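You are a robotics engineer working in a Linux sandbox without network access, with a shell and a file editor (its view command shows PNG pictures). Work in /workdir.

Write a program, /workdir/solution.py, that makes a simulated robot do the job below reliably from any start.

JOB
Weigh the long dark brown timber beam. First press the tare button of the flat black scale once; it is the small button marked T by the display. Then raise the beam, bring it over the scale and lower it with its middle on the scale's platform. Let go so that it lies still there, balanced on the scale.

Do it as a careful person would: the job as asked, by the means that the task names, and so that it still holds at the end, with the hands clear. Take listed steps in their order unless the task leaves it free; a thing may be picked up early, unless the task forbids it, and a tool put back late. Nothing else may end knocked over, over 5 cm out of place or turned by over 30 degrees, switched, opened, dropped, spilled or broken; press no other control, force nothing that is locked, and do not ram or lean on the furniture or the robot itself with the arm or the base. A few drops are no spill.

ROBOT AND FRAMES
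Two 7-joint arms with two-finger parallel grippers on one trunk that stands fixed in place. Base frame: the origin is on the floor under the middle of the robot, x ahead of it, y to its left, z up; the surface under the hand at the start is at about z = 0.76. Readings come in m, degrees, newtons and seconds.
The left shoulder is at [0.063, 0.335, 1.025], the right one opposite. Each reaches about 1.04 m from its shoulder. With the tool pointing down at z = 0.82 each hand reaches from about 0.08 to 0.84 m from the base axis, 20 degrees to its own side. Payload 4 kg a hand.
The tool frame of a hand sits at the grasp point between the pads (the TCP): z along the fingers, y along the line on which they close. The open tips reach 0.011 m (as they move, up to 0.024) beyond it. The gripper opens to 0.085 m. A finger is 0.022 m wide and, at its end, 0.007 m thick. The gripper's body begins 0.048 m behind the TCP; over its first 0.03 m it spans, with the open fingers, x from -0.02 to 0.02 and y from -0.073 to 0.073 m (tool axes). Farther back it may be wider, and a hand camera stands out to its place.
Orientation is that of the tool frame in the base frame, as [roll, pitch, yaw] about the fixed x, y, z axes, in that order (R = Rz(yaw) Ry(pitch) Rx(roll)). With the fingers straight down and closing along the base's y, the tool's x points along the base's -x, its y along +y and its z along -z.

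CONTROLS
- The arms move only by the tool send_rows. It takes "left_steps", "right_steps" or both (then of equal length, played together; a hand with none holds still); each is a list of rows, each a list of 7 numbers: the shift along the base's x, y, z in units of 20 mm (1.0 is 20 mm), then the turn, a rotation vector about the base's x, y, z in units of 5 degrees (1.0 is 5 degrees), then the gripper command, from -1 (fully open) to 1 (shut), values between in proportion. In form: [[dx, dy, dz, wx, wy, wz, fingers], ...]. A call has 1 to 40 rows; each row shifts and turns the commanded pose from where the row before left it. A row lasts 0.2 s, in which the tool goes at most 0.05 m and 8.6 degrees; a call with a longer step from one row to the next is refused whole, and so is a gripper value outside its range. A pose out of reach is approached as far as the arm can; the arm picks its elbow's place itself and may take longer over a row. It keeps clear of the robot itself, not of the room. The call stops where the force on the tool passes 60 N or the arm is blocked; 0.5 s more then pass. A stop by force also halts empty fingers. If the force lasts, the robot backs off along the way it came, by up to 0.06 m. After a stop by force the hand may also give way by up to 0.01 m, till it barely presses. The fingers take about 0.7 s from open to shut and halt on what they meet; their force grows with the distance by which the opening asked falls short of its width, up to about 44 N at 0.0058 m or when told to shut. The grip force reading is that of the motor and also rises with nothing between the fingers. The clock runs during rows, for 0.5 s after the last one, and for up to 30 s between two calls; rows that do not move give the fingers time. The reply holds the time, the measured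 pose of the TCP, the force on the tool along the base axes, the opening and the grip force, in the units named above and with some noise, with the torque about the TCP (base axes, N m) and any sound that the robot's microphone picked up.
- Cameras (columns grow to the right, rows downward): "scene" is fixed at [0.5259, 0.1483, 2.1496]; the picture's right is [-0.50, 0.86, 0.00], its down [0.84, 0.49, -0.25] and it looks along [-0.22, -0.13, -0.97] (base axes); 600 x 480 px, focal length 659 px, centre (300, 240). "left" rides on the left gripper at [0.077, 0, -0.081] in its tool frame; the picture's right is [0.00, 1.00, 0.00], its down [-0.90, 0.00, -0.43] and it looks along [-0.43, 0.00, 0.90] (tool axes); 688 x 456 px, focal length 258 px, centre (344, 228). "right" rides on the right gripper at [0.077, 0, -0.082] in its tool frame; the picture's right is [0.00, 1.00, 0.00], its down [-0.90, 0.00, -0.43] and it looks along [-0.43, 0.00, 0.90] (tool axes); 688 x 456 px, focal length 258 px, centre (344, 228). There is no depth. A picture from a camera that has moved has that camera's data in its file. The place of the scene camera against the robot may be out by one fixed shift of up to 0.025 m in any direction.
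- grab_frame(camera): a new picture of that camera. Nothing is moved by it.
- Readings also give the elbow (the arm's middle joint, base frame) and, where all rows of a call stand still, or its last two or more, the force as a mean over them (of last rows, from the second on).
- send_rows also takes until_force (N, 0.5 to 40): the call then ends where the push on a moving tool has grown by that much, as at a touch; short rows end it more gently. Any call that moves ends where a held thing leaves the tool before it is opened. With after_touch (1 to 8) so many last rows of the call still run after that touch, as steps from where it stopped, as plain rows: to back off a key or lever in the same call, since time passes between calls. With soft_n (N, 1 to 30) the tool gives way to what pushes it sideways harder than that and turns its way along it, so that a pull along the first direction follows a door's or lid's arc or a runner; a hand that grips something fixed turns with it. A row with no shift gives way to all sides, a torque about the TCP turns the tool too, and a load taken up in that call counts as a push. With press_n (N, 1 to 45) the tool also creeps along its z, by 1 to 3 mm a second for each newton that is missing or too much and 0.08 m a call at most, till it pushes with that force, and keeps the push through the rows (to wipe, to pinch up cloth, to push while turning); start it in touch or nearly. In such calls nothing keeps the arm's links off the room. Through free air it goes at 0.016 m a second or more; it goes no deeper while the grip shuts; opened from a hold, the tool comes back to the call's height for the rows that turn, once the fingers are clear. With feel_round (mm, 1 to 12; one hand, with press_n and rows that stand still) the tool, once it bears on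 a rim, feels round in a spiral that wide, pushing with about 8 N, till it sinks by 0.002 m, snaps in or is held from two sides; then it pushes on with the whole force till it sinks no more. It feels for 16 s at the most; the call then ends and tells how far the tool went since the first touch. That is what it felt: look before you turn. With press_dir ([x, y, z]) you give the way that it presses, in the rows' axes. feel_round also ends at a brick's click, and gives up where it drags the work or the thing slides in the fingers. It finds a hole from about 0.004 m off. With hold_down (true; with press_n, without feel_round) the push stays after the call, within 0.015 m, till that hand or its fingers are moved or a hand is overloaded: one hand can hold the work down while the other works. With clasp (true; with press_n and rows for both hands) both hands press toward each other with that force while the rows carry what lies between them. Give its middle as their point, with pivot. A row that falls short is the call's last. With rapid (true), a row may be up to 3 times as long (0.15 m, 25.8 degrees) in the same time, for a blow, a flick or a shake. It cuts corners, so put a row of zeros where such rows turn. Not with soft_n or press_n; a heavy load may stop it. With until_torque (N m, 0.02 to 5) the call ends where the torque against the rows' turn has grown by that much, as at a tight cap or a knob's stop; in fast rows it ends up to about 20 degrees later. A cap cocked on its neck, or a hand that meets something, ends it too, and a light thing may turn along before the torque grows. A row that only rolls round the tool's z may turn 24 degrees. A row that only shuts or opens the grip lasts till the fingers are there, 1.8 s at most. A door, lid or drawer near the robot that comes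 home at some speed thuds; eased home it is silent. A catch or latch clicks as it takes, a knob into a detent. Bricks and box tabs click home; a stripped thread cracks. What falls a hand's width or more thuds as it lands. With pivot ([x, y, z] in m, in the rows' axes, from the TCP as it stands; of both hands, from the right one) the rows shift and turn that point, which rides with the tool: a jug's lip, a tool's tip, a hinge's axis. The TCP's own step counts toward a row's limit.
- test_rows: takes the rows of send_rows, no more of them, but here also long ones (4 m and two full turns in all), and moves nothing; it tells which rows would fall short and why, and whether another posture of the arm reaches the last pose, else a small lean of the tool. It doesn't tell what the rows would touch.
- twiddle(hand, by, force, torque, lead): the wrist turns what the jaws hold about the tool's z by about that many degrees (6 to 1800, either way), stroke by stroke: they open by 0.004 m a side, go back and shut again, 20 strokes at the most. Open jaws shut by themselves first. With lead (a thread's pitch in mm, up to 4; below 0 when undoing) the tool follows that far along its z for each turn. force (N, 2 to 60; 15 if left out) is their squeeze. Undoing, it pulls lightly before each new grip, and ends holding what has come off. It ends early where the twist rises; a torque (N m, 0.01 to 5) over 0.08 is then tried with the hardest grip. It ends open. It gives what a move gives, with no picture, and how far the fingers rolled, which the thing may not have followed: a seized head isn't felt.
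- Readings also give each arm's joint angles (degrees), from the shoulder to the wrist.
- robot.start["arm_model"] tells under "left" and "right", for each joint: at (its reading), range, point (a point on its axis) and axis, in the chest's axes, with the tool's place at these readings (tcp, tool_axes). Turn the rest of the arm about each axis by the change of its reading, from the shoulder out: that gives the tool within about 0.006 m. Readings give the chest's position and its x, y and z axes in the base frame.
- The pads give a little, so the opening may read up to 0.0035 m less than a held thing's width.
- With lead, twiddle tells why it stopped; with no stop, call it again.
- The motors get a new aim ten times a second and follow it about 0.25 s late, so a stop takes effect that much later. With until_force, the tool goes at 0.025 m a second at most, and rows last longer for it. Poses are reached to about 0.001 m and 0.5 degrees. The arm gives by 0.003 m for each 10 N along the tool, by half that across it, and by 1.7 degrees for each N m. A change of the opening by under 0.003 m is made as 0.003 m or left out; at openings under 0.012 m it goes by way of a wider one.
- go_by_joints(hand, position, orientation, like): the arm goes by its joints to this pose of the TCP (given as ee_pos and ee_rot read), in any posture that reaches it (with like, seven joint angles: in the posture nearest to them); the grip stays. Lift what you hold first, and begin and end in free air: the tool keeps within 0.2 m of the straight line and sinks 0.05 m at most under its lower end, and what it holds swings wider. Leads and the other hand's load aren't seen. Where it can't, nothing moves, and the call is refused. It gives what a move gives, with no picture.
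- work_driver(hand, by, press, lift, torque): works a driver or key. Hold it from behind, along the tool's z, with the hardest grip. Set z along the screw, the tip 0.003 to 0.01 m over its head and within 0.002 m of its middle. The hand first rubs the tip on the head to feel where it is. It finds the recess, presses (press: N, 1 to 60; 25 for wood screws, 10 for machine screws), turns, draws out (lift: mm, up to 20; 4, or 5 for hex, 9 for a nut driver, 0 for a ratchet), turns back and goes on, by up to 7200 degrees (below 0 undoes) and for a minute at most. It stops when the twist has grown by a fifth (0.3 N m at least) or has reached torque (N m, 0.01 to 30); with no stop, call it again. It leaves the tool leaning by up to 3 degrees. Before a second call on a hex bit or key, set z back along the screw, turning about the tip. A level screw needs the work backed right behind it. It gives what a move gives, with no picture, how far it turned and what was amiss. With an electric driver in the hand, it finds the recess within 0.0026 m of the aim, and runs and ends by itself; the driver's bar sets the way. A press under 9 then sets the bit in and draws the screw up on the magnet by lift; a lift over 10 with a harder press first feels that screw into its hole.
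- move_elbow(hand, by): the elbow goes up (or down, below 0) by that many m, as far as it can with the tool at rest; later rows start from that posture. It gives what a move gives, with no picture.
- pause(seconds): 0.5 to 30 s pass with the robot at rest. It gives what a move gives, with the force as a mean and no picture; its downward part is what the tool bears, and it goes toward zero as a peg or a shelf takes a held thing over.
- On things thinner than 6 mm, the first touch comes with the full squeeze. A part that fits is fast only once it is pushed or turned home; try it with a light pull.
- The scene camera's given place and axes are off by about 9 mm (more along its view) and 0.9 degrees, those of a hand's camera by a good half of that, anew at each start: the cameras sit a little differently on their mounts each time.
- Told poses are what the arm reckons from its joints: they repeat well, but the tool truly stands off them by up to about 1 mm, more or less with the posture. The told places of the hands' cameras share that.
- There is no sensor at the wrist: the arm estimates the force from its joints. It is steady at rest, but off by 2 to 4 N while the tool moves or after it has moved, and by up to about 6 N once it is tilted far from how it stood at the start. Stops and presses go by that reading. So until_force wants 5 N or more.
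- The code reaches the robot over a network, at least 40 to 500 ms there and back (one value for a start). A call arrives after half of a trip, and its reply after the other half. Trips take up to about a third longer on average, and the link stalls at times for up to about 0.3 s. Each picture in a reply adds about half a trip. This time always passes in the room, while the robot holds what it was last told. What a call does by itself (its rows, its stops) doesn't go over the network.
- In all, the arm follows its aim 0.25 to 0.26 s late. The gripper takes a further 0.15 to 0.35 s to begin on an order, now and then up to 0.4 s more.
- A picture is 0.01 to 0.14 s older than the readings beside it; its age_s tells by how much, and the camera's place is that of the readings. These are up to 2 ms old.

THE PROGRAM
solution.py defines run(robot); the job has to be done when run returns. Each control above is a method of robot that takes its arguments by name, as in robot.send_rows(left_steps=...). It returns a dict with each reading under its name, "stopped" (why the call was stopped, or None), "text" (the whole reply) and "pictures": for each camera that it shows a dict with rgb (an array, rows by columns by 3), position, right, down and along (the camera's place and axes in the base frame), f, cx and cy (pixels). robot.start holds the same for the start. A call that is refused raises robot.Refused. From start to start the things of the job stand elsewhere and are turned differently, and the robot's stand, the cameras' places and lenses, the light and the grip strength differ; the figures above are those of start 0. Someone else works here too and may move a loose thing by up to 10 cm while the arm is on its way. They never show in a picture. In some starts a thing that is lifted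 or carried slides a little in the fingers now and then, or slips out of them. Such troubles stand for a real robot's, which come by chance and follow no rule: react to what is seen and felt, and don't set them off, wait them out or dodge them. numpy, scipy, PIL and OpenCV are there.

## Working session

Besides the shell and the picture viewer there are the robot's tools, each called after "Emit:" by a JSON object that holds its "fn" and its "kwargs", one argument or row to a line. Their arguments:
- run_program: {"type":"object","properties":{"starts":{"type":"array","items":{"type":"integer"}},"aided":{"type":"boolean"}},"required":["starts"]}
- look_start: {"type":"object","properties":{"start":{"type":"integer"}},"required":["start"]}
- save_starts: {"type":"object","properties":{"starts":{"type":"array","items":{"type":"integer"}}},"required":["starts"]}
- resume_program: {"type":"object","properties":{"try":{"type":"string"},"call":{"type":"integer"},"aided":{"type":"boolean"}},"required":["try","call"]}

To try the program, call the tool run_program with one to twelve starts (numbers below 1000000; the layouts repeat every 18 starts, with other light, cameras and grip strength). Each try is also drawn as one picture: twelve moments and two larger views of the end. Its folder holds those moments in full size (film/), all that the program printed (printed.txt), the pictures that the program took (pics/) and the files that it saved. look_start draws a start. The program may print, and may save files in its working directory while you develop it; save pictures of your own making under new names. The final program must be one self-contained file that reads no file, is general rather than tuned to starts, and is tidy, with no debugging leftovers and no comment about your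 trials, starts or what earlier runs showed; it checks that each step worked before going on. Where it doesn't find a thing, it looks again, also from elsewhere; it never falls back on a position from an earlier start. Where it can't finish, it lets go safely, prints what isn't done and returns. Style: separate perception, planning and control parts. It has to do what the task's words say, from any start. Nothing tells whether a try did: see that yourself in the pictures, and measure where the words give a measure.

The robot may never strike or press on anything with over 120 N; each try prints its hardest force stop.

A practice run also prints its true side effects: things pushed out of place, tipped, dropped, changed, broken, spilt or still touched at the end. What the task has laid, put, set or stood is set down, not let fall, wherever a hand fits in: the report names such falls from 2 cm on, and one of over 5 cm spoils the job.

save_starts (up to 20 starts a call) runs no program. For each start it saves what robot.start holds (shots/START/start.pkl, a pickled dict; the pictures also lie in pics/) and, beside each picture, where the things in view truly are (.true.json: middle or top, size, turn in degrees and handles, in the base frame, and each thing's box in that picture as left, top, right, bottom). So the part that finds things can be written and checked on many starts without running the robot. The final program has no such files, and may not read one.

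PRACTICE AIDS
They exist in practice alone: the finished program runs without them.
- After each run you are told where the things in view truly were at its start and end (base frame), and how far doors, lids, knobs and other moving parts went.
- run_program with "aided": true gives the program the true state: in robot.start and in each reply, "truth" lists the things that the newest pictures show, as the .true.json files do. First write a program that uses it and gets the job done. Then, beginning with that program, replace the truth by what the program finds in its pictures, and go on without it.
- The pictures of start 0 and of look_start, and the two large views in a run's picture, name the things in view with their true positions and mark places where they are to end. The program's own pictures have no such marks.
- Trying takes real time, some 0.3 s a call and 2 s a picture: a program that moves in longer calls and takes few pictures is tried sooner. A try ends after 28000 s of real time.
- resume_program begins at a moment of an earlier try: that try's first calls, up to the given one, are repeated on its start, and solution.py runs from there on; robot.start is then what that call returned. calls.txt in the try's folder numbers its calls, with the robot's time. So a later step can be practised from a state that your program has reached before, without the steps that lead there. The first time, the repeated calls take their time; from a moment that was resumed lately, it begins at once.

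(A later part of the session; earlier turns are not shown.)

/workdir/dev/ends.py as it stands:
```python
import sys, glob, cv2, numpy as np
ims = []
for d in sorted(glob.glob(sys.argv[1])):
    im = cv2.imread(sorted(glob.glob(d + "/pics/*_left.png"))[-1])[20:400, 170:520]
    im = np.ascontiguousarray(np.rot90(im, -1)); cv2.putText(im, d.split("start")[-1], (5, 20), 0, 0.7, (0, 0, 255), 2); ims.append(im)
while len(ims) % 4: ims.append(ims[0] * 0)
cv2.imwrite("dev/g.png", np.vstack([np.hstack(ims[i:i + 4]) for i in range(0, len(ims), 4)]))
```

View /workdir/runs/011_start14415/film.png

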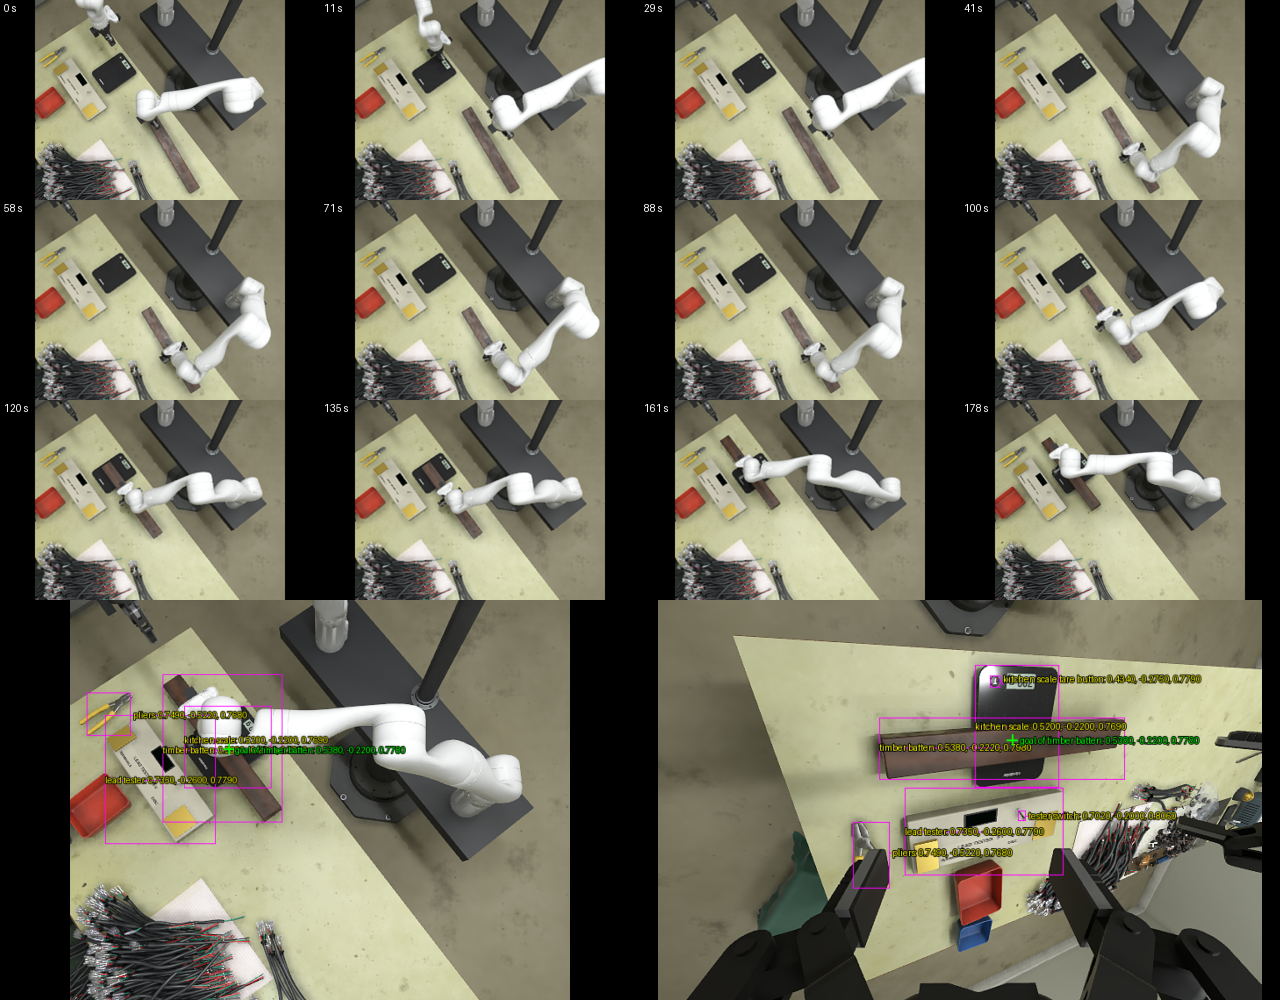

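```bash
cd /workdir && sed -n 420,1005p solution.py
```

```text
    """The beam moved along its length to where the view shows its ends; unmoved if it shows none sharply."""
    for search in (lambda: track_beam(view, beam), lambda: find_beam(view, beam.position[2])):
        fit = search()
        if fit and fit.doubt(0) < 0.0025:
            along, across, _ = beam.to_local(fit.pose.position)
            if abs(across) < 0.02:
                return beam.compose(Pose.lying(along, 0, 0))
    return beam


def find_scale(view):
    """The scale anywhere in the picture, or None. Which of its ends bears the display is left open."""
    black = (view.bench < 0.4) * np.clip(1.6 - 1.5 * view.light, 0.3, 1) * (view.redness < 0.04)
    guesses = rectangle_candidates(view, black, SCALE_SIZE, BENCH_Z + SCALE_SIZE[2] / 2)
    return best_fit(track_scale(view, guess) for guess in guesses)


def find_button(view, scale):
    """Where the white T on its round button lies, if it shows by this end of the scale; else None."""
    cell = 0.0005
    span = np.arange(-0.024, 0.024 + cell / 2, cell)
    expected = scale.compose(Pose.lying(*BUTTON_ON_SCALE))
    patch, seen = view.flatten(view.light, expected, span, span)
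    core = span[abs(span) < 0.8 * BUTTON_RADIUS]
    x, y = np.meshgrid(core, core, indexing="ij")
    disc = np.hypot(x, y) < 0.8 * BUTTON_RADIUS
    letter = ((abs(y) < 0.0011) & (abs(x) < 0.0048)) | ((abs(y) < 0.0042) & (abs(x - 0.0039) < 0.0009))
    pixel = np.linalg.norm(expected.position - view.camera.position) / view.focal
    template = cv2.GaussianBlur(letter.astype(np.float32), (0, 0), 1.1 * pixel / cell)
    match = cv2.matchTemplate(patch, template, cv2.TM_CCOEFF_NORMED, mask=disc.astype(np.float32))
    stroke = (letter / letter.sum() - (disc & ~letter) / (disc & ~letter).sum()).astype(np.float32)
    contrast = cv2.matchTemplate(patch, stroke, cv2.TM_CCORR)
    match = np.where(contrast > 0.18, np.nan_to_num(match), 0)
    i, j = np.unravel_index(match.argmax(), match.shape)
    if match[i, j] < 0.75 or seen[i:i + len(core), j:j + len(core)].mean() < 0.8:
        return None
    return expected.to_base([span[i] - core[0], span[j] - core[0], 0.0])


class Eyes:
    """Takes pictures with the hand cameras and calibrates each against its own fingers."""

    def __init__(self, robot, arms):
        self.robot, self.arms = robot, arms
        self.mounts = {hand: arms.pose(hand).inverse().compose(camera_pose(robot.start["pictures"][hand]))
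                       for hand in HANDS}
        self.mount_errors = {hand: [] for hand in HANDS}
        self.bench_colours = {}

    def look(self, hand):
        picture = self.robot.grab_frame(camera=hand)["pictures"][hand]
        camera = camera_pose(picture)
        tool = camera.compose(self.mounts[hand].inverse())
        other = next(name for name in HANDS if name != hand)
        hulls = (finger_hulls(tool, self.arms.opening(hand)) + wrist_hulls(self.arms.pose(other))
                 + finger_hulls(self.arms.pose(other), self.arms.opening(other)))
        if hand not in self.bench_colours:
            self.bench_colours[hand] = View(picture, camera, hulls).bench_colour
        errors = self.mount_errors[hand]
        if len(errors) < 3 and self.arms.opening(hand) > FULL_OPENING - 0.001:
            error = mount_error(picture, self.mounts[hand], self.bench_colours[hand])
            if error is not None:
                errors.append(error)
        if errors:
            camera = camera.shifted(tool.rotation @ np.median(errors, axis=0))
        return View(picture, camera, hulls, self.bench_colours[hand])


# ----------------------------------------------------------------------------------------------
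# Planning
# ----------------------------------------------------------------------------------------------

FINGERS_DOWN = np.diag([-1.0, 1.0, -1.0])
CARRIER_SHOULDER = np.array([0.063, 0.335, 1.025])
EASY_WRIST_REACH = 0.66

BEAM_HEADING = 90.0         # the beam's x axis is taken towards its left end
GRIP_ABOVE_MIDDLE = 0.008   # keeps the finger tips off whatever the beam lies on
CARRY_CLEARANCE = 0.022     # between the carried beam and the platform
RUN_IN = 0.36               # this far from the platform's middle the beam's end is still short of the scale
LONGEST_LEG = 0.19
PLACE_TOLERANCE = 0.02
MOST_SAG, MOST_TIP = 0.014, 5.0

# Places from which the hands search the bench: (x, y, height above the bench).
LOOKOUTS = {
    CARRIER: [(0.45, 0.27, 0.36), (0.40, 0.08, 0.36), (0.52, 0.42, 0.33), (0.34, 0.30, 0.38)],
    PRESSER: [(0.42, -0.25, 0.32), (0.46, -0.40, 0.34), (0.50, -0.12, 0.32), (0.36, -0.22, 0.36)],
}
# Places from which the button is looked for, from where it should be.
BUTTON_LOOKOUTS = [(0.0, 0.0, 0.12), (0.06, 0.03, 0.15), (0.02, -0.05, 0.18)]


def pointing_down(position):
    return Pose(np.asarray(position, float), FINGERS_DOWN)


def lookout(hand, number):
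    return pointing_down(LOOKOUTS[hand][number] + BENCH_Z * UP)


def watch_pose(scale):
    """From beside the scale the free hand sees the platform and the beam coming in."""
    return Pose(scale.to_base(PLATFORM_ON_SCALE) + (-0.01, -0.24, 0.31), turn("x", 22) @ FINGERS_DOWN)


def bench_under(scale):
    return scale.position[2] - SCALE_SIZE[2] / 2


def weighing_pose(scale):
    """The beam across the scale with its middle on the platform's, clear of display and button."""
    middle = scale.to_base(PLATFORM_ON_SCALE) + UP * BEAM_SIZE[2] / 2
    return Pose.lying(*middle, scale.yaw + 90).facing(BEAM_HEADING)


def settled(beam, scale):
    """A seen beam brought to the height of what bears it: the bench, the scale, or one end on each."""
    along = np.linspace(-0.5, 0.5, 101) * BEAM_SIZE[0]
    axis = scale.to_local(beam.to_base(np.outer(along, (1, 0, 0))))
    over_scale = along[np.all(abs(axis[:, :2]) < SCALE_SIZE[:2] / 2, axis=1)]
    rise = pitch = 0.0
    if over_scale.size:
        bearing = over_scale[abs(over_scale).argmin()]
        slope = SCALE_SIZE[2] / (BEAM_SIZE[0] / 2 + abs(bearing))
        rise, pitch = slope * BEAM_SIZE[0] / 2, -np.sign(bearing) * np.degrees(slope)
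    z = bench_under(scale) + rise + BEAM_SIZE[2] / 2
    return Pose.lying(*beam.position[:2], z, beam.yaw, pitch).facing(BEAM_HEADING)


def astride(beam, height, lean, along=0.0):
    """The tool over the beam, closing across it, with the wrist leaning towards the beam's left end."""
    return beam.compose(Pose(np.array([along, 0.0, height]), turn("y", lean) @ FINGERS_DOWN))


def overview_pose(beam):
    """From here the carrying hand sees the whole beam before it closes in."""
    return astride(beam, 0.2, 25, along=-0.03)


def withdrawn_pose(beam):
    """From here, well clear of it, the carrying hand sees the beam together with the scale."""
    return astride(beam, 0.26, 25, along=0.05)


def lean_to_reach(goal):
    """The least lean of the hand at which the arm brings the beam to its goal with ease."""
    leans = range(12, 37, 2)
    for lean in leans:
        wrist = astride(goal, GRIP_ABOVE_MIDDLE + CARRY_CLEARANCE, lean).to_base((0, 0, -TCP_TO_WRIST))
        if np.linalg.norm(wrist - CARRIER_SHOULDER) < EASY_WRIST_REACH:
            return lean
    return leans[-1]


def next_waypoint(beam, goal):
    """Where the carried beam goes next, or None once it hangs level over its goal.

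    It is raised, turned parallel to its goal, and then led in lengthwise, past the button.
    """
    hover = goal.shifted(CARRY_CLEARANCE * UP)
    along, across, above = hover.to_local(beam.position)
    if above < -0.006 or abs(beam.pitch) > 1.5:
        return Pose.lying(*beam.position[:2], hover.position[2], beam.yaw)
    if abs(wrap(beam.yaw - hover.yaw)) > 4:
        return Pose(beam.at_height(hover.position[2]).position, hover.rotation)
    if along > RUN_IN + 0.03 or abs(across) > 0.015:
        return hover.compose(Pose.lying(min(along, RUN_IN), 0, 0))
    if np.hypot(along, across) > 0.005:
        legs = np.ceil(abs(along) / LONGEST_LEG)
        return hover.compose(Pose.lying(along * (1 - 1 / max(legs, 1)), 0, 0))
    return None


def agree(a, b, distance, degrees):
    return level_distance(a.position, b.position) < distance and abs(wrap(a.yaw - b.yaw, 180)) < degrees


def slid_too_far(first_hold, hold):
    """Whether the beam has sunk or tipped in the fingers so far that it has to be gripped anew."""
    slide = first_hold.inverse().compose(hold)
    return slide.position[2] < -MOST_SAG or abs(slide.pitch) > MOST_TIP


def is_over_scale(beam, scale):
    return level_distance(beam.position, scale.position) < SCALE_SIZE[1] / 2


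def lies_on_platform(beam, scale):
    goal = weighing_pose(scale)
    return (agree(beam, goal, PLACE_TOLERANCE, 15) and abs(beam.pitch) < 3
            and abs(beam.position[2] - goal.position[2]) < 0.015)


# ----------------------------------------------------------------------------------------------
# Control
# ----------------------------------------------------------------------------------------------

OPEN, SHUT = -1.0, 1.0
SHIFT_UNIT, TURN_UNIT, MOST_ROWS = 0.02, 5.0, 40
FREE_AIR_Z = BENCH_Z + 0.135

# Most metres and degrees in one row.
BRISK, CAREFUL, CREEP = (0.035, 7.0), (0.016, 3.0), (0.003, 1.0)

CLICKED_FORCE = 5.0     # sends a button that has clicked to the end of its travel
FIRM_FORCE = 9.0        # more than any button needs
BORNE_FORCE = 5.0       # most of the beam's weight


class Arms:
    """Moves both hands and keeps their newest readings."""

    def __init__(self, robot):
        self.robot = robot
        self.reply = robot.start
        self.fingers = {hand: OPEN for hand in HANDS}

    def pose(self, hand):
        return Pose(np.array(self.reply[f"{hand}_ee_pos"], float),
                    Rotation.from_euler("xyz", self.reply[f"{hand}_ee_rot"], degrees=True).as_matrix())

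    def opening(self, hand):
        return self.reply[f"{hand}_finger_gap"]

    def upward_force(self, hand):
        return self.reply[f"{hand}_wrist_force"][2]

    def heard_click(self):
        return any(line.startswith("heard") and "click" in line for line in self.reply["text"].splitlines())

    def lost_load(self):
        return "left the tool" in self.reply["text"]

    def holds_something(self, hand):
        return self.fingers[hand] == SHUT and self.opening(hand) > 0.005

    def clasps_beam(self, hand):
        return self.holds_something(hand) and abs(self.opening(hand) - BEAM_SIZE[1]) < 0.006

    def is_high(self, hand):
        return self.pose(hand).position[2] > FREE_AIR_Z

    def _way_to(self, hand, goal):
        now = self.pose(hand)
        return (goal.position - now.position,
                Rotation.from_matrix(goal.rotation @ now.rotation.T).as_rotvec(degrees=True))

    def _row(self, hand, shift=np.zeros(3), rotation=np.zeros(3)):
        return np.r_[shift / SHIFT_UNIT, rotation / TURN_UNIT, self.fingers[hand]].tolist()

    def _send(self, rows, **options):
        """Play the rows of each hand; tell whether they ran to their end."""
        try:
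            self.reply = self.robot.send_rows(**{f"{hand}_steps": steps for hand, steps in rows.items()}, **options)
        except self.robot.Refused:
            return False
        return self.reply["stopped"] is None

    def is_at(self, hand, goal):
        shift, rotation = self._way_to(hand, goal)
        return np.linalg.norm(shift) < 0.008 and np.linalg.norm(rotation) < 3

    def move(self, goals, pace, **options):
        """Move the hands in straight lines to their goals; tell whether they got there unhindered."""
        ways = {hand: self._way_to(hand, goal) for hand, goal in goals.items()}
        count = int(np.ceil(max(max(np.linalg.norm(shift) / pace[0], np.linalg.norm(rotation) / pace[1], 1)
                                for shift, rotation in ways.values())))
        for done in range(0, count, MOST_ROWS):
            rows = {hand: [self._row(hand, shift / count, rotation / count)] * min(MOST_ROWS, count - done)
                    for hand, (shift, rotation) in ways.items()}
            if not self._send(rows, **options):
                return False
        return all(self.is_at(hand, goal) for hand, goal in goals.items())

    def travel(self, goals):
        """Move empty hands through free air, in another posture of the arm where this one falls short."""
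        if self.move(goals, BRISK):
            return True
        for hand, goal in goals.items():
            if not self.is_at(hand, goal) and not self.move({hand: goal}, BRISK):
                self._swing(hand, goal)
        return all(self.is_at(hand, goal) for hand, goal in goals.items())

    def _swing(self, hand, goal):
        """Go by the joints, provided that the curved way stays well above everything on the bench."""
        if self.is_high(hand) and goal.position[2] > FREE_AIR_Z:
            angles = Rotation.from_matrix(goal.rotation).as_euler("xyz", degrees=True)
            with suppress(self.robot.Refused):
                self.reply = self.robot.go_by_joints(hand=hand, position=goal.position.tolist(),
                                                     orientation=angles.tolist())

    def rise(self, hand, height):
        self.move({hand: self.pose(hand).shifted(height * UP)}, CAREFUL)

    def set_fingers(self, hand, command):
        self.fingers[hand] = command
        self._send({hand: [self._row(hand)]})

    def wait(self, seconds):
        self.reply = self.robot.pause(seconds=seconds)

    def step_down(self, hand):
        """Go down by a millimetre and rest, so that the force reads true."""
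        self._send({hand: [self._row(hand, -0.001 * UP), self._row(hand), self._row(hand)]})

    def push_button(self, hand, button):
        """Push a button down a single time and stay on it. Returns (clicked, met something firm)."""
        self.move({hand: pointing_down(button + (SHUT_TIP_REACH + 0.005) * UP)}, CREEP, until_force=8)
        if self.heard_click():
            return True, False
        self.wait(0.5)
        free = self.upward_force(hand)
        clicked = False
        for _ in range(22):
            self.step_down(hand)
            clicked = clicked or self.heard_click()
            if self.upward_force(hand) - free > (CLICKED_FORCE if clicked else FIRM_FORCE):
                return clicked, True
        return clicked, False

    def lower_until_borne(self, hand, lowest):
        """Lower the held beam till something takes its weight; tell whether that came about."""
        self.wait(0.5)
        hanging = self.upward_force(hand)
        for _ in range(3):
            self.move({hand: self.pose(hand).at_height(lowest)}, CREEP, until_force=6)
            height = self.pose(hand).position[2]
            for _ in range(6):
                self.step_down(hand)
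                if not self.holds_something(hand):
                    return False
                if self.upward_force(hand) - hanging > BORNE_FORCE:
                    return True
            if height - self.pose(hand).position[2] < 0.002:    # it was borne already: the hand doesn't sink
                return True
        return False

    def let_go(self, hand):
        """Open and withdraw upwards. Empty fingers rise first, so as not to sweep what lies by them."""
        if self.holds_something(hand):
            self.set_fingers(hand, OPEN)
        self.rise(hand, 0.09)
        if self.fingers[hand] != OPEN:
            self.set_fingers(hand, OPEN)


# ----------------------------------------------------------------------------------------------
# The job
# ----------------------------------------------------------------------------------------------

TARE_ATTEMPTS, BEAM_ATTEMPTS, MOST_LEGS = 4, 8, 16


class Setback(Exception):
    """A step didn't work out; it is worth trying again."""


class Unfinished(Exception):
    """The job can't be finished; the hands have let go and withdrawn."""


class Weighing:
    """The steps of the job. A hold is the pose of the gripped beam in the carrying hand's tool frame."""

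    def __init__(self, robot):
        self.arms = Arms(robot)
        self.eyes = Eyes(robot, self.arms)
        self.scale = None
        self.tared = False

    def go(self, hand, goal):
        if not self.arms.travel({hand: goal}):
            raise Setback(f"the {hand} hand didn't get where it was sent")

    # Taring

    def tare(self):
        self.arms.travel({hand: lookout(hand, 0) for hand in HANDS})
        for _ in range(TARE_ATTEMPTS):
            try:
                body = self.locate_scale()
                button = self.locate_button(body)
                self.press_button(button)
            except Setback as setback:
                print(f"Taring: {setback}.")
            if self.arms.fingers[PRESSER] == SHUT:
                self.arms.let_go(PRESSER)
            if self.tared:
                return
        raise Unfinished("the tare button couldn't be pressed")

    def locate_scale(self):
        for number in range(len(LOOKOUTS[PRESSER])):
            self.arms.travel({PRESSER: lookout(PRESSER, number)})
            fit = find_scale(self.eyes.look(PRESSER)) or find_scale(self.eyes.look(CARRIER))
            if fit:
                return fit.pose
        raise Setback("the scale is nowhere in sight")

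    def locate_button(self, body):
        """Look closely for the T at both ends of the scale, the nearer first; that settles its heading."""
        for offset in BUTTON_LOOKOUTS:
            for heading in (0, 180):
                body = body.facing(heading)
                self.arms.travel({PRESSER: pointing_down(body.to_base(BUTTON_ON_SCALE) + offset)})
                view = self.eyes.look(PRESSER)
                fit = track_scale(view, body)
                if fit is None:
                    raise Setback("the scale isn't where it was seen")
                body = fit.pose
                button = find_button(view, body)
                if button is not None:
                    self.scale = body
                    return button
        raise Setback("no button marked T is in sight")

    def sight_button(self, button):
        """From just above, where the button is now."""
        self.go(PRESSER, pointing_down(button + 0.07 * UP))
        view = self.eyes.look(PRESSER)
        fit = track_scale(view, self.scale)
        button = find_button(view, fit.pose) if fit else None
        if button is None:
            raise Setback("the button isn't where it was seen")
        self.scale = fit.pose
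        return button

    def press_button(self, button):
        self.arms.set_fingers(PRESSER, SHUT)
        button = self.sight_button(button)
        self.go(PRESSER, pointing_down(button + 0.05 * UP))
        clicked, firm = self.arms.push_button(PRESSER, button)
        tips = self.arms.pose(PRESSER).position - SHUT_TIP_REACH * UP
        if not clicked:
            # A firm push on the button's very place counts even unheard: it must not be pressed twice.
            self.arms.rise(PRESSER, 0.03)
            if not firm or level_distance(self.sight_button(button), tips) > BUTTON_RADIUS / 2:
                raise Setback("the finger tips missed the button")
        if firm:
            self.scale = self.scale.at_height(tips[2] - SCALE_SIZE[2] / 2)
        self.tared = True

    # Weighing

    def weigh(self):
        for _ in range(BEAM_ATTEMPTS):
            try:
                beam = self.locate_beam()
                hold = self.pick_up(beam)
                hold = self.carry(hold)
                self.set_down(hold)
                self.confirm()
                return
            except Setback as setback:
                print(f"Weighing: {setback}.")
                self.free_carrier()
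        raise Unfinished("the beam couldn't be brought to rest on the platform")

    def keep_watch(self):
        """Keep the free hand beside the scale, out of the carrying hand's way."""
        post = watch_pose(self.scale)
        if np.linalg.norm(self.arms.pose(PRESSER).position - post.position) > 0.03:
            self.arms.travel({PRESSER: post})

    def follow_scale(self, views, beam):
        """Bring the scale's place up to date from the first view that shows it; tell whether one did."""
        for view in views:
            view.hide(beam_hull(beam))
        for search in (lambda view: track_scale(view, self.scale), find_scale):
            for view in views:
                fit = search(view)
                if fit:
                    seen = fit.pose.facing(self.scale.yaw)
                    self.scale = Pose.lying(*seen.position[:2], self.scale.position[2], seen.yaw)
                    return True
        return False

    def locate_beam(self):
        self.keep_watch()
        for number in range(len(LOOKOUTS[CARRIER])):
            self.arms.travel({CARRIER: lookout(CARRIER, number)})
            views = [self.eyes.look(hand) for hand in HANDS]
            fit = best_fit(find_beam(view) for view in views)
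            if fit:
                self.follow_scale(views[::-1], fit.pose)
                return settled(fit.pose, self.scale)
        raise Setback("the beam is nowhere in sight")

    def pick_up(self, beam):
        """Close in on the beam's middle, looking on the way, and grip it. Returns the hold."""
        self.arms.travel({CARRIER: overview_pose(beam)})
        view = self.eyes.look(CARRIER)
        fit = track_beam(view, beam) or find_beam(view, beam.position[2])
        if fit is None:
            raise Setback("the beam isn't where it was seen")
        beam = settled(fit.pose, self.scale)

        lean = lean_to_reach(weighing_pose(self.scale))
        self.go(CARRIER, astride(beam, 0.07, lean))
        fit = track_beam_close(self.eyes.look(CARRIER), beam)
        if fit is None or not agree(fit.pose, beam, 0.008, 2.5):
            raise Setback("the beam isn't where it was seen")
        beam = settled(fit.pose, self.scale)

        self.arms.move({CARRIER: astride(beam, 0.05, lean)}, CAREFUL)
        if not self.arms.move({CARRIER: astride(beam, GRIP_ABOVE_MIDDLE, lean)}, CREEP, until_force=10):
            raise Setback("the fingers met something on their way down")
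        self.arms.set_fingers(CARRIER, SHUT)
        if not self.arms.clasps_beam(CARRIER):
            raise Setback("the fingers didn't close on the beam")
        return self.arms.pose(CARRIER).inverse().compose(beam)

    def carry(self, hold):
        """Take the beam leg by leg over the platform. Returns the hold as it is by then."""
        first_hold = hold
        for _ in range(MOST_LEGS):
            self.keep_watch()
            waypoint = next_waypoint(self.arms.pose(CARRIER).compose(hold), weighing_pose(self.scale))
            if waypoint is None:
                return hold
            arrived = self.arms.move({CARRIER: waypoint.compose(hold.inverse())}, CAREFUL)
            if self.arms.lost_load() or not self.arms.clasps_beam(CARRIER):
                raise Setback("the beam slipped out of the fingers")
            if not arrived:
                raise Setback("the arm didn't get further with the beam")
            hold = self.check_carry(hold)
            if slid_too_far(first_hold, hold):
                raise Setback("the beam has slid too far in the fingers")
        raise Setback("the beam didn't come to hang over the platform")

    def check_carry(self, hold):
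        """See how the beam hangs now, and where the scale stands."""
        views = near, far = self.eyes.look(CARRIER), self.eyes.look(PRESSER)
        tool = self.arms.pose(CARRIER)
        beam = tool.compose(hold)
        # Once the leading end has passed the scale, the watching camera sees it sharply against the bench.
        over_scale = is_over_scale(beam, self.scale)
        fit = track_beam_close(near, beam) or (track_beam(far, beam) if over_scale else None)
        if fit is None:
            raise Setback("the beam isn't seen between the fingers")
        beam = slide_along(far, fit.pose) if over_scale else fit.pose
        if not self.follow_scale(views, beam):
            raise Setback("the scale is out of sight")
        return tool.inverse().compose(beam)

    def set_down(self, hold):
        resting = weighing_pose(self.scale).compose(hold.inverse()).position[2]
        if not self.arms.lower_until_borne(CARRIER, resting - 0.005):
            raise Setback("the platform didn't take the beam's weight")
        self.arms.let_go(CARRIER)

    def confirm(self):
        """With the hand away, see that the beam lies still with its middle on the platform."""
        goal = weighing_pose(self.scale)
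        self.arms.travel({CARRIER: withdrawn_pose(goal)})
        for hand in HANDS:
            view = self.eyes.look(hand)
            fit = track_beam(view, goal) or find_beam(view, goal.position[2])
            if fit and self.follow_scale([view], fit.pose) and lies_on_platform(fit.pose, self.scale):
                self.arms.wait(1.0)
                later = track_beam(self.eyes.look(hand), fit.pose)
                if later and agree(later.pose, fit.pose, 0.005, 1.0):
                    return
        raise Setback("the beam isn't seen lying still on the platform's middle")

    def free_carrier(self):
        """Put down what the carrying hand holds, and withdraw it."""
        self.arms.wait(1.0)     # fingers that have lost their load need this long to shut
        if self.arms.holds_something(CARRIER):
            resting = bench_under(self.scale) + BEAM_SIZE[2] / 2 + GRIP_ABOVE_MIDDLE
            self.arms.lower_until_borne(CARRIER, resting - 0.003)
        if not self.arms.is_high(CARRIER):
            self.arms.let_go(CARRIER)


def run(robot):
    job = Weighing(robot)
    try:
        job.tare()
        job.weigh()
    except Unfinished as trouble:
        left_undone = "weighing the beam" if job.tared else "taring the scale and weighing the beam"
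        print(f"Not done: {left_undone} ({trouble}).")
    else:
        print("Done: the scale is tared and the beam lies on its platform.")
```

```bash
cd /workdir && ls runs/011_start14415 runs/011_start14415/pics | head -120; cut -c1-200 runs/011_start14415/calls.txt | head -150; cat runs/011_start14415/printed.txt
```

```text
runs/011_start14415:
calls.txt
film
film.png
pics
printed.txt
solution.py

runs/011_start14415/pics:
000_left.json
000_left.png
000_right.json
000_right.png
000_scene.json
000_scene.png
003_right.json
003_right.png
006_right.json
006_right.png
009_right.json
009_right.png
030_left.json
030_left.png
031_right.json
031_right.png
034_left.json
034_left.png
036_left.json
036_left.png
048_left.json
048_left.png
049_right.json
049_right.png
051_left.json
051_left.png
054_left.json
054_left.png
066_left.json
066_left.png
067_right.json
067_right.png
069_left.json
069_left.png
072_left.json
072_left.png
078_left.json
078_left.png
079_right.json
079_right.png
081_left.json
081_left.png
082_right.json
082_right.png
090_left.json
090_left.png
091_right.json
091_right.png
094_left.json
094_left.png
096_left.json
096_left.png
102_left.json
102_left.png
103_right.json
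103_right.png
106_left.json
106_left.png
107_right.json
107_right.png
122_left.json
122_left.png
123_right.json
123_right.png
126_left.json
126_left.png
128_left.json
128_left.png
134_left.json
134_left.png
135_right.json
135_right.png
137_left.json
137_left.png
138_right.json
138_right.png
140_left.json
140_left.png
141_right.json
141_right.png
144_left.json
144_left.png
145_right.json
145_right.png
155_left.json
155_left.png
157_left.json
157_left.png
1 1.9 s send_rows
2 2.7 s send_rows
3 2.8 s grab_frame
4 5.1 s send_rows
5 5.2 s grab_frame
6 7.0 s send_rows
7 8.1 s send_rows
8 8.2 s grab_frame
9 9.1 s send_rows
10 11.1 s send_rows
11 12.2 s pause
12 13.4 s send_rows
13 14.7 s send_rows
14 15.9 s send_rows
15 17.1 s send_rows
16 18.3 s send_rows
17 19.5 s send_rows
18 20.7 s send_rows
19 21.9 s send_rows
20 23.1 s send_rows
21 24.9 s send_rows
22 26.7 s send_rows
23 29.1 s send_rows
24 29.9 s send_rows
25 30.0 s grab_frame
26 30.4 s grab_frame
27 34.1 s send_rows
28 34.2 s grab_frame
29 35.8 s send_rows
30 35.9 s grab_frame
31 37.1 s send_rows
32 40.5 s send_rows
33 42.5 s send_rows
34 44.3 s send_rows
35 45.9 s pause
36 47.7 s send_rows
37 49.5 s send_rows
38 52.7 s send_rows
39 52.8 s grab_frame
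40 53.0 s grab_frame
41 56.8 s send_rows
42 56.9 s grab_frame
43 58.4 s send_rows
44 58.5 s grab_frame
45 59.6 s send_rows
46 63.3 s send_rows
47 65.2 s send_rows
48 67.1 s send_rows
49 68.7 s pause
50 70.5 s send_rows
51 72.3 s send_rows
52 75.5 s send_rows
53 75.6 s grab_frame
54 75.8 s grab_frame
55 79.6 s send_rows
56 79.7 s grab_frame
57 81.2 s send_rows
58 81.3 s grab_frame
59 82.4 s send_rows
60 86.0 s send_rows
61 88.0 s send_rows
62 89.2 s send_rows
63 89.3 s grab_frame
64 89.5 s grab_frame
65 90.6 s send_rows
66 90.7 s grab_frame
67 90.9 s grab_frame
68 94.5 s send_rows
69 96.1 s pause
70 97.9 s send_rows
71 99.5 s send_rows
72 102.9 s send_rows
73 103.0 s grab_frame
74 103.3 s grab_frame
75 107.4 s send_rows
76 107.5 s grab_frame
77 109.0 s send_rows
78 109.1 s grab_frame
79 110.2 s send_rows
80 113.8 s send_rows
81 115.7 s send_rows
82 117.0 s send_rows
83 117.1 s grab_frame
84 117.3 s grab_frame
85 120.4 s send_rows
86 120.5 s grab_frame
87 120.7 s grab_frame
88 122.5 s pause
89 123.6 s pause
90 124.8 s send_rows
91 126.0 s send_rows
92 127.2 s send_rows
93 128.4 s send_rows
94 129.6 s send_rows
95 130.9 s send_rows
96 132.1 s send_rows
97 134.8 s send_rows
98 136.6 s send_rows
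99 140.2 s send_rows
100 140.3 s grab_frame
101 140.5 s grab_frame
102 144.4 s send_rows
103 144.5 s grab_frame
104 146.1 s send_rows
105 146.2 s grab_frame
106 147.3 s send_rows
107 150.7 s send_rows
108 152.4 s send_rows
109 153.4 s send_rows
110 153.5 s grab_frame
111 153.7 s grab_frame
112 154.6 s send_rows
113 154.8 s grab_frame
114 155.0 s grab_frame
115 157.8 s send_rows
116 157.9 s grab_frame
117 158.2 s grab_frame
118 161.1 s send_rows
119 161.2 s grab_frame
120 161.4 s grab_frame
121 162.7 s pause
122 165.5 s send_rows
123 166.7 s send_rows
124 167.9 s send_rows
125 169.1 s send_rows
126 171.5 s send_rows
127 173.3 s send_rows
128 175.7 s send_rows
129 175.8 s grab_frame
130 177.5 s pause
131 177.6 s grab_frame
Weighing: the beam slipped out of the fingers.
Weighing: the beam slipped out of the fingers.
Weighing: the beam slipped out of the fingers.
Weighing: the beam isn't seen between the fingers.
Done: the scale is tared and the beam lies on its platform.
```

```bash
cd /workdir && python3 -c "
import cv2,numpy as np
d='runs/011_start14415/pics/'
n=['102_left','103_right','106_left','107_right','122_left','157_left']
im=[cv2.imread(d+k+'.png') for k in n]
for k,i in zip(n,im): cv2.putText(i,k,(8,22),0,0.7,(0,255,255),2)
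cv2.imwrite('dev/g.png',np.vstack([np.hstack(im[i:i+2]) for i in (0,2,4)]))
"; ls dev; cat runs/011_start14415/pics/106_left.json
```

```text
build.sh
data.py
ends.py
far.py
g.png
grid.py
held.py
m_left_a.png
m_left_b.png
m_right_a.png
m_right_b.png
m_scene_a.png
m_scene_b.png
mkstage.py
mont.py
mounts.py
stage.py
summ.py
t_all.py
t_btn.py
t_cal.py
t_fit.py
t_held.py
t_held2.py
t_red.py
t_show.py
trace.py
truth.py
{"position": [0.5339, -0.0774, 0.9368], "right": [-1.0, -0.0056, 0.0003], "down": [-0.0056, 0.9979, 0.0648], "along": [-0.0005, 0.0648, -0.9979], "f": 258.4, "cx": 344.0, "cy": 228.0, "age_s": 0.027}
```

View /workdir/dev/g.png

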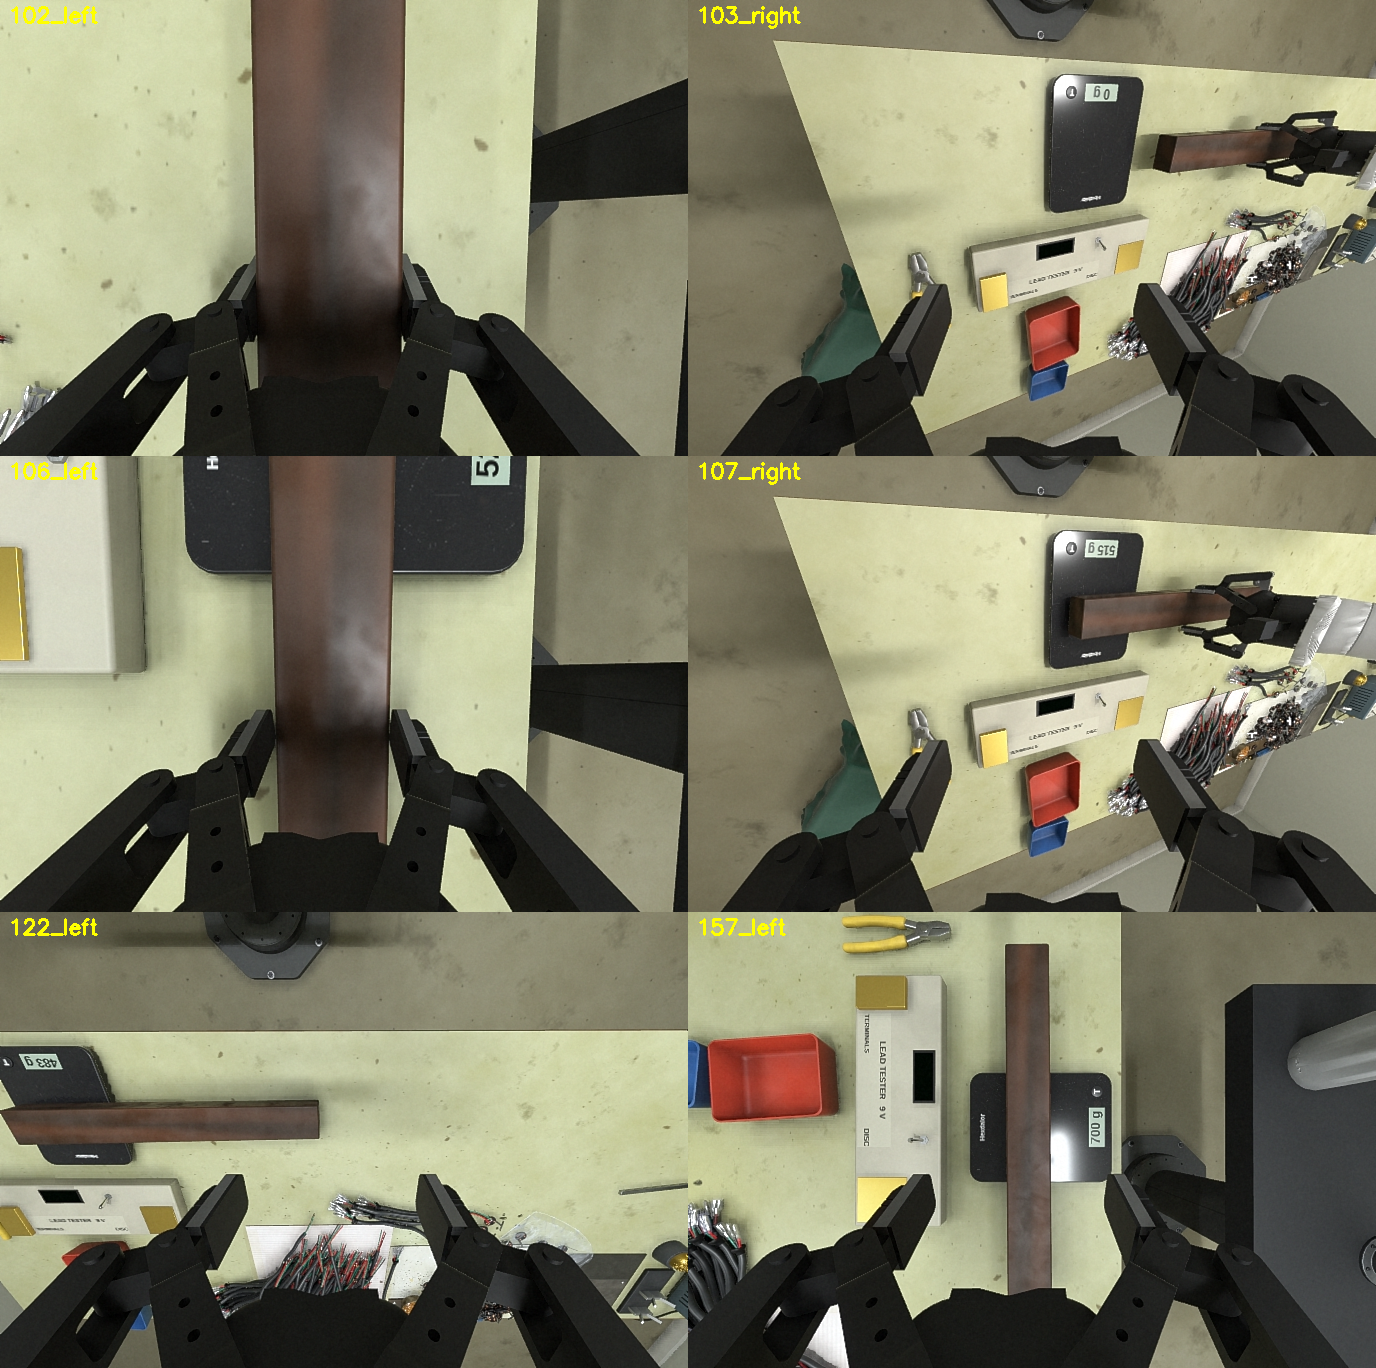

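```bash
cd /workdir && python3 dev/ends.py 'runs/011_*'; grep -c "Weighing:\|Taring:" runs/010_*/printed.txt runs/011_*/printed.txt; for d in runs/010_* runs/011_*; do cmp -s $d/solution.py solution.py || echo "differs $d"; done; echo checked
```

```text
runs/010_start10811/printed.txt:0
runs/010_start11712/printed.txt:0
runs/010_start1801/printed.txt:0
runs/010_start2702/printed.txt:0
runs/010_start3603/printed.txt:0
runs/010_start4504/printed.txt:0
runs/010_start5405/printed.txt:1
runs/010_start6306/printed.txt:0
runs/010_start7207/printed.txt:0
runs/010_start8108/printed.txt:0
runs/010_start9009/printed.txt:0
runs/010_start9910/printed.txt:0
runs/011_start12613/printed.txt:0
runs/011_start13514/printed.txt:0
runs/011_start14415/printed.txt:4
runs/011_start15316/printed.txt:0
runs/011_start16217/printed.txt:1
runs/011_start18000/printed.txt:0
checked
```

View /workdir/dev/g.png

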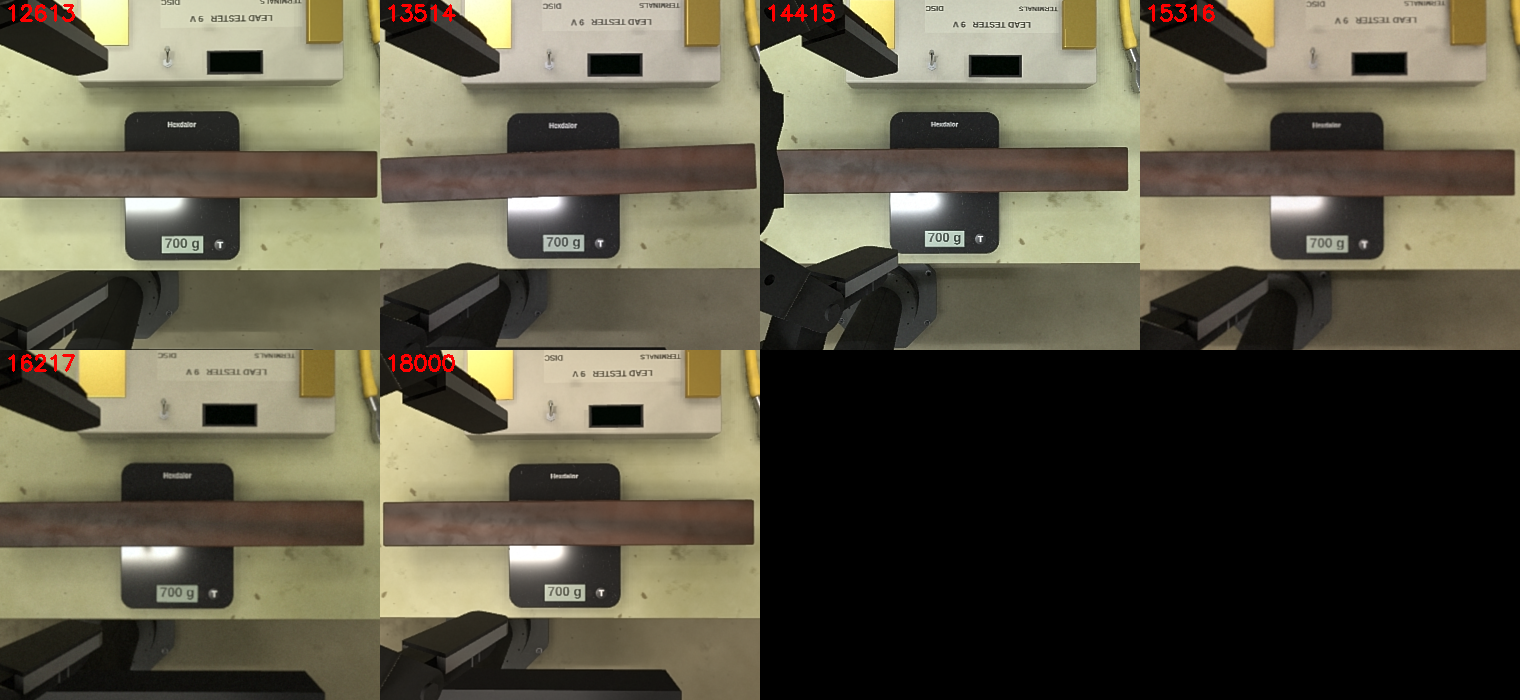

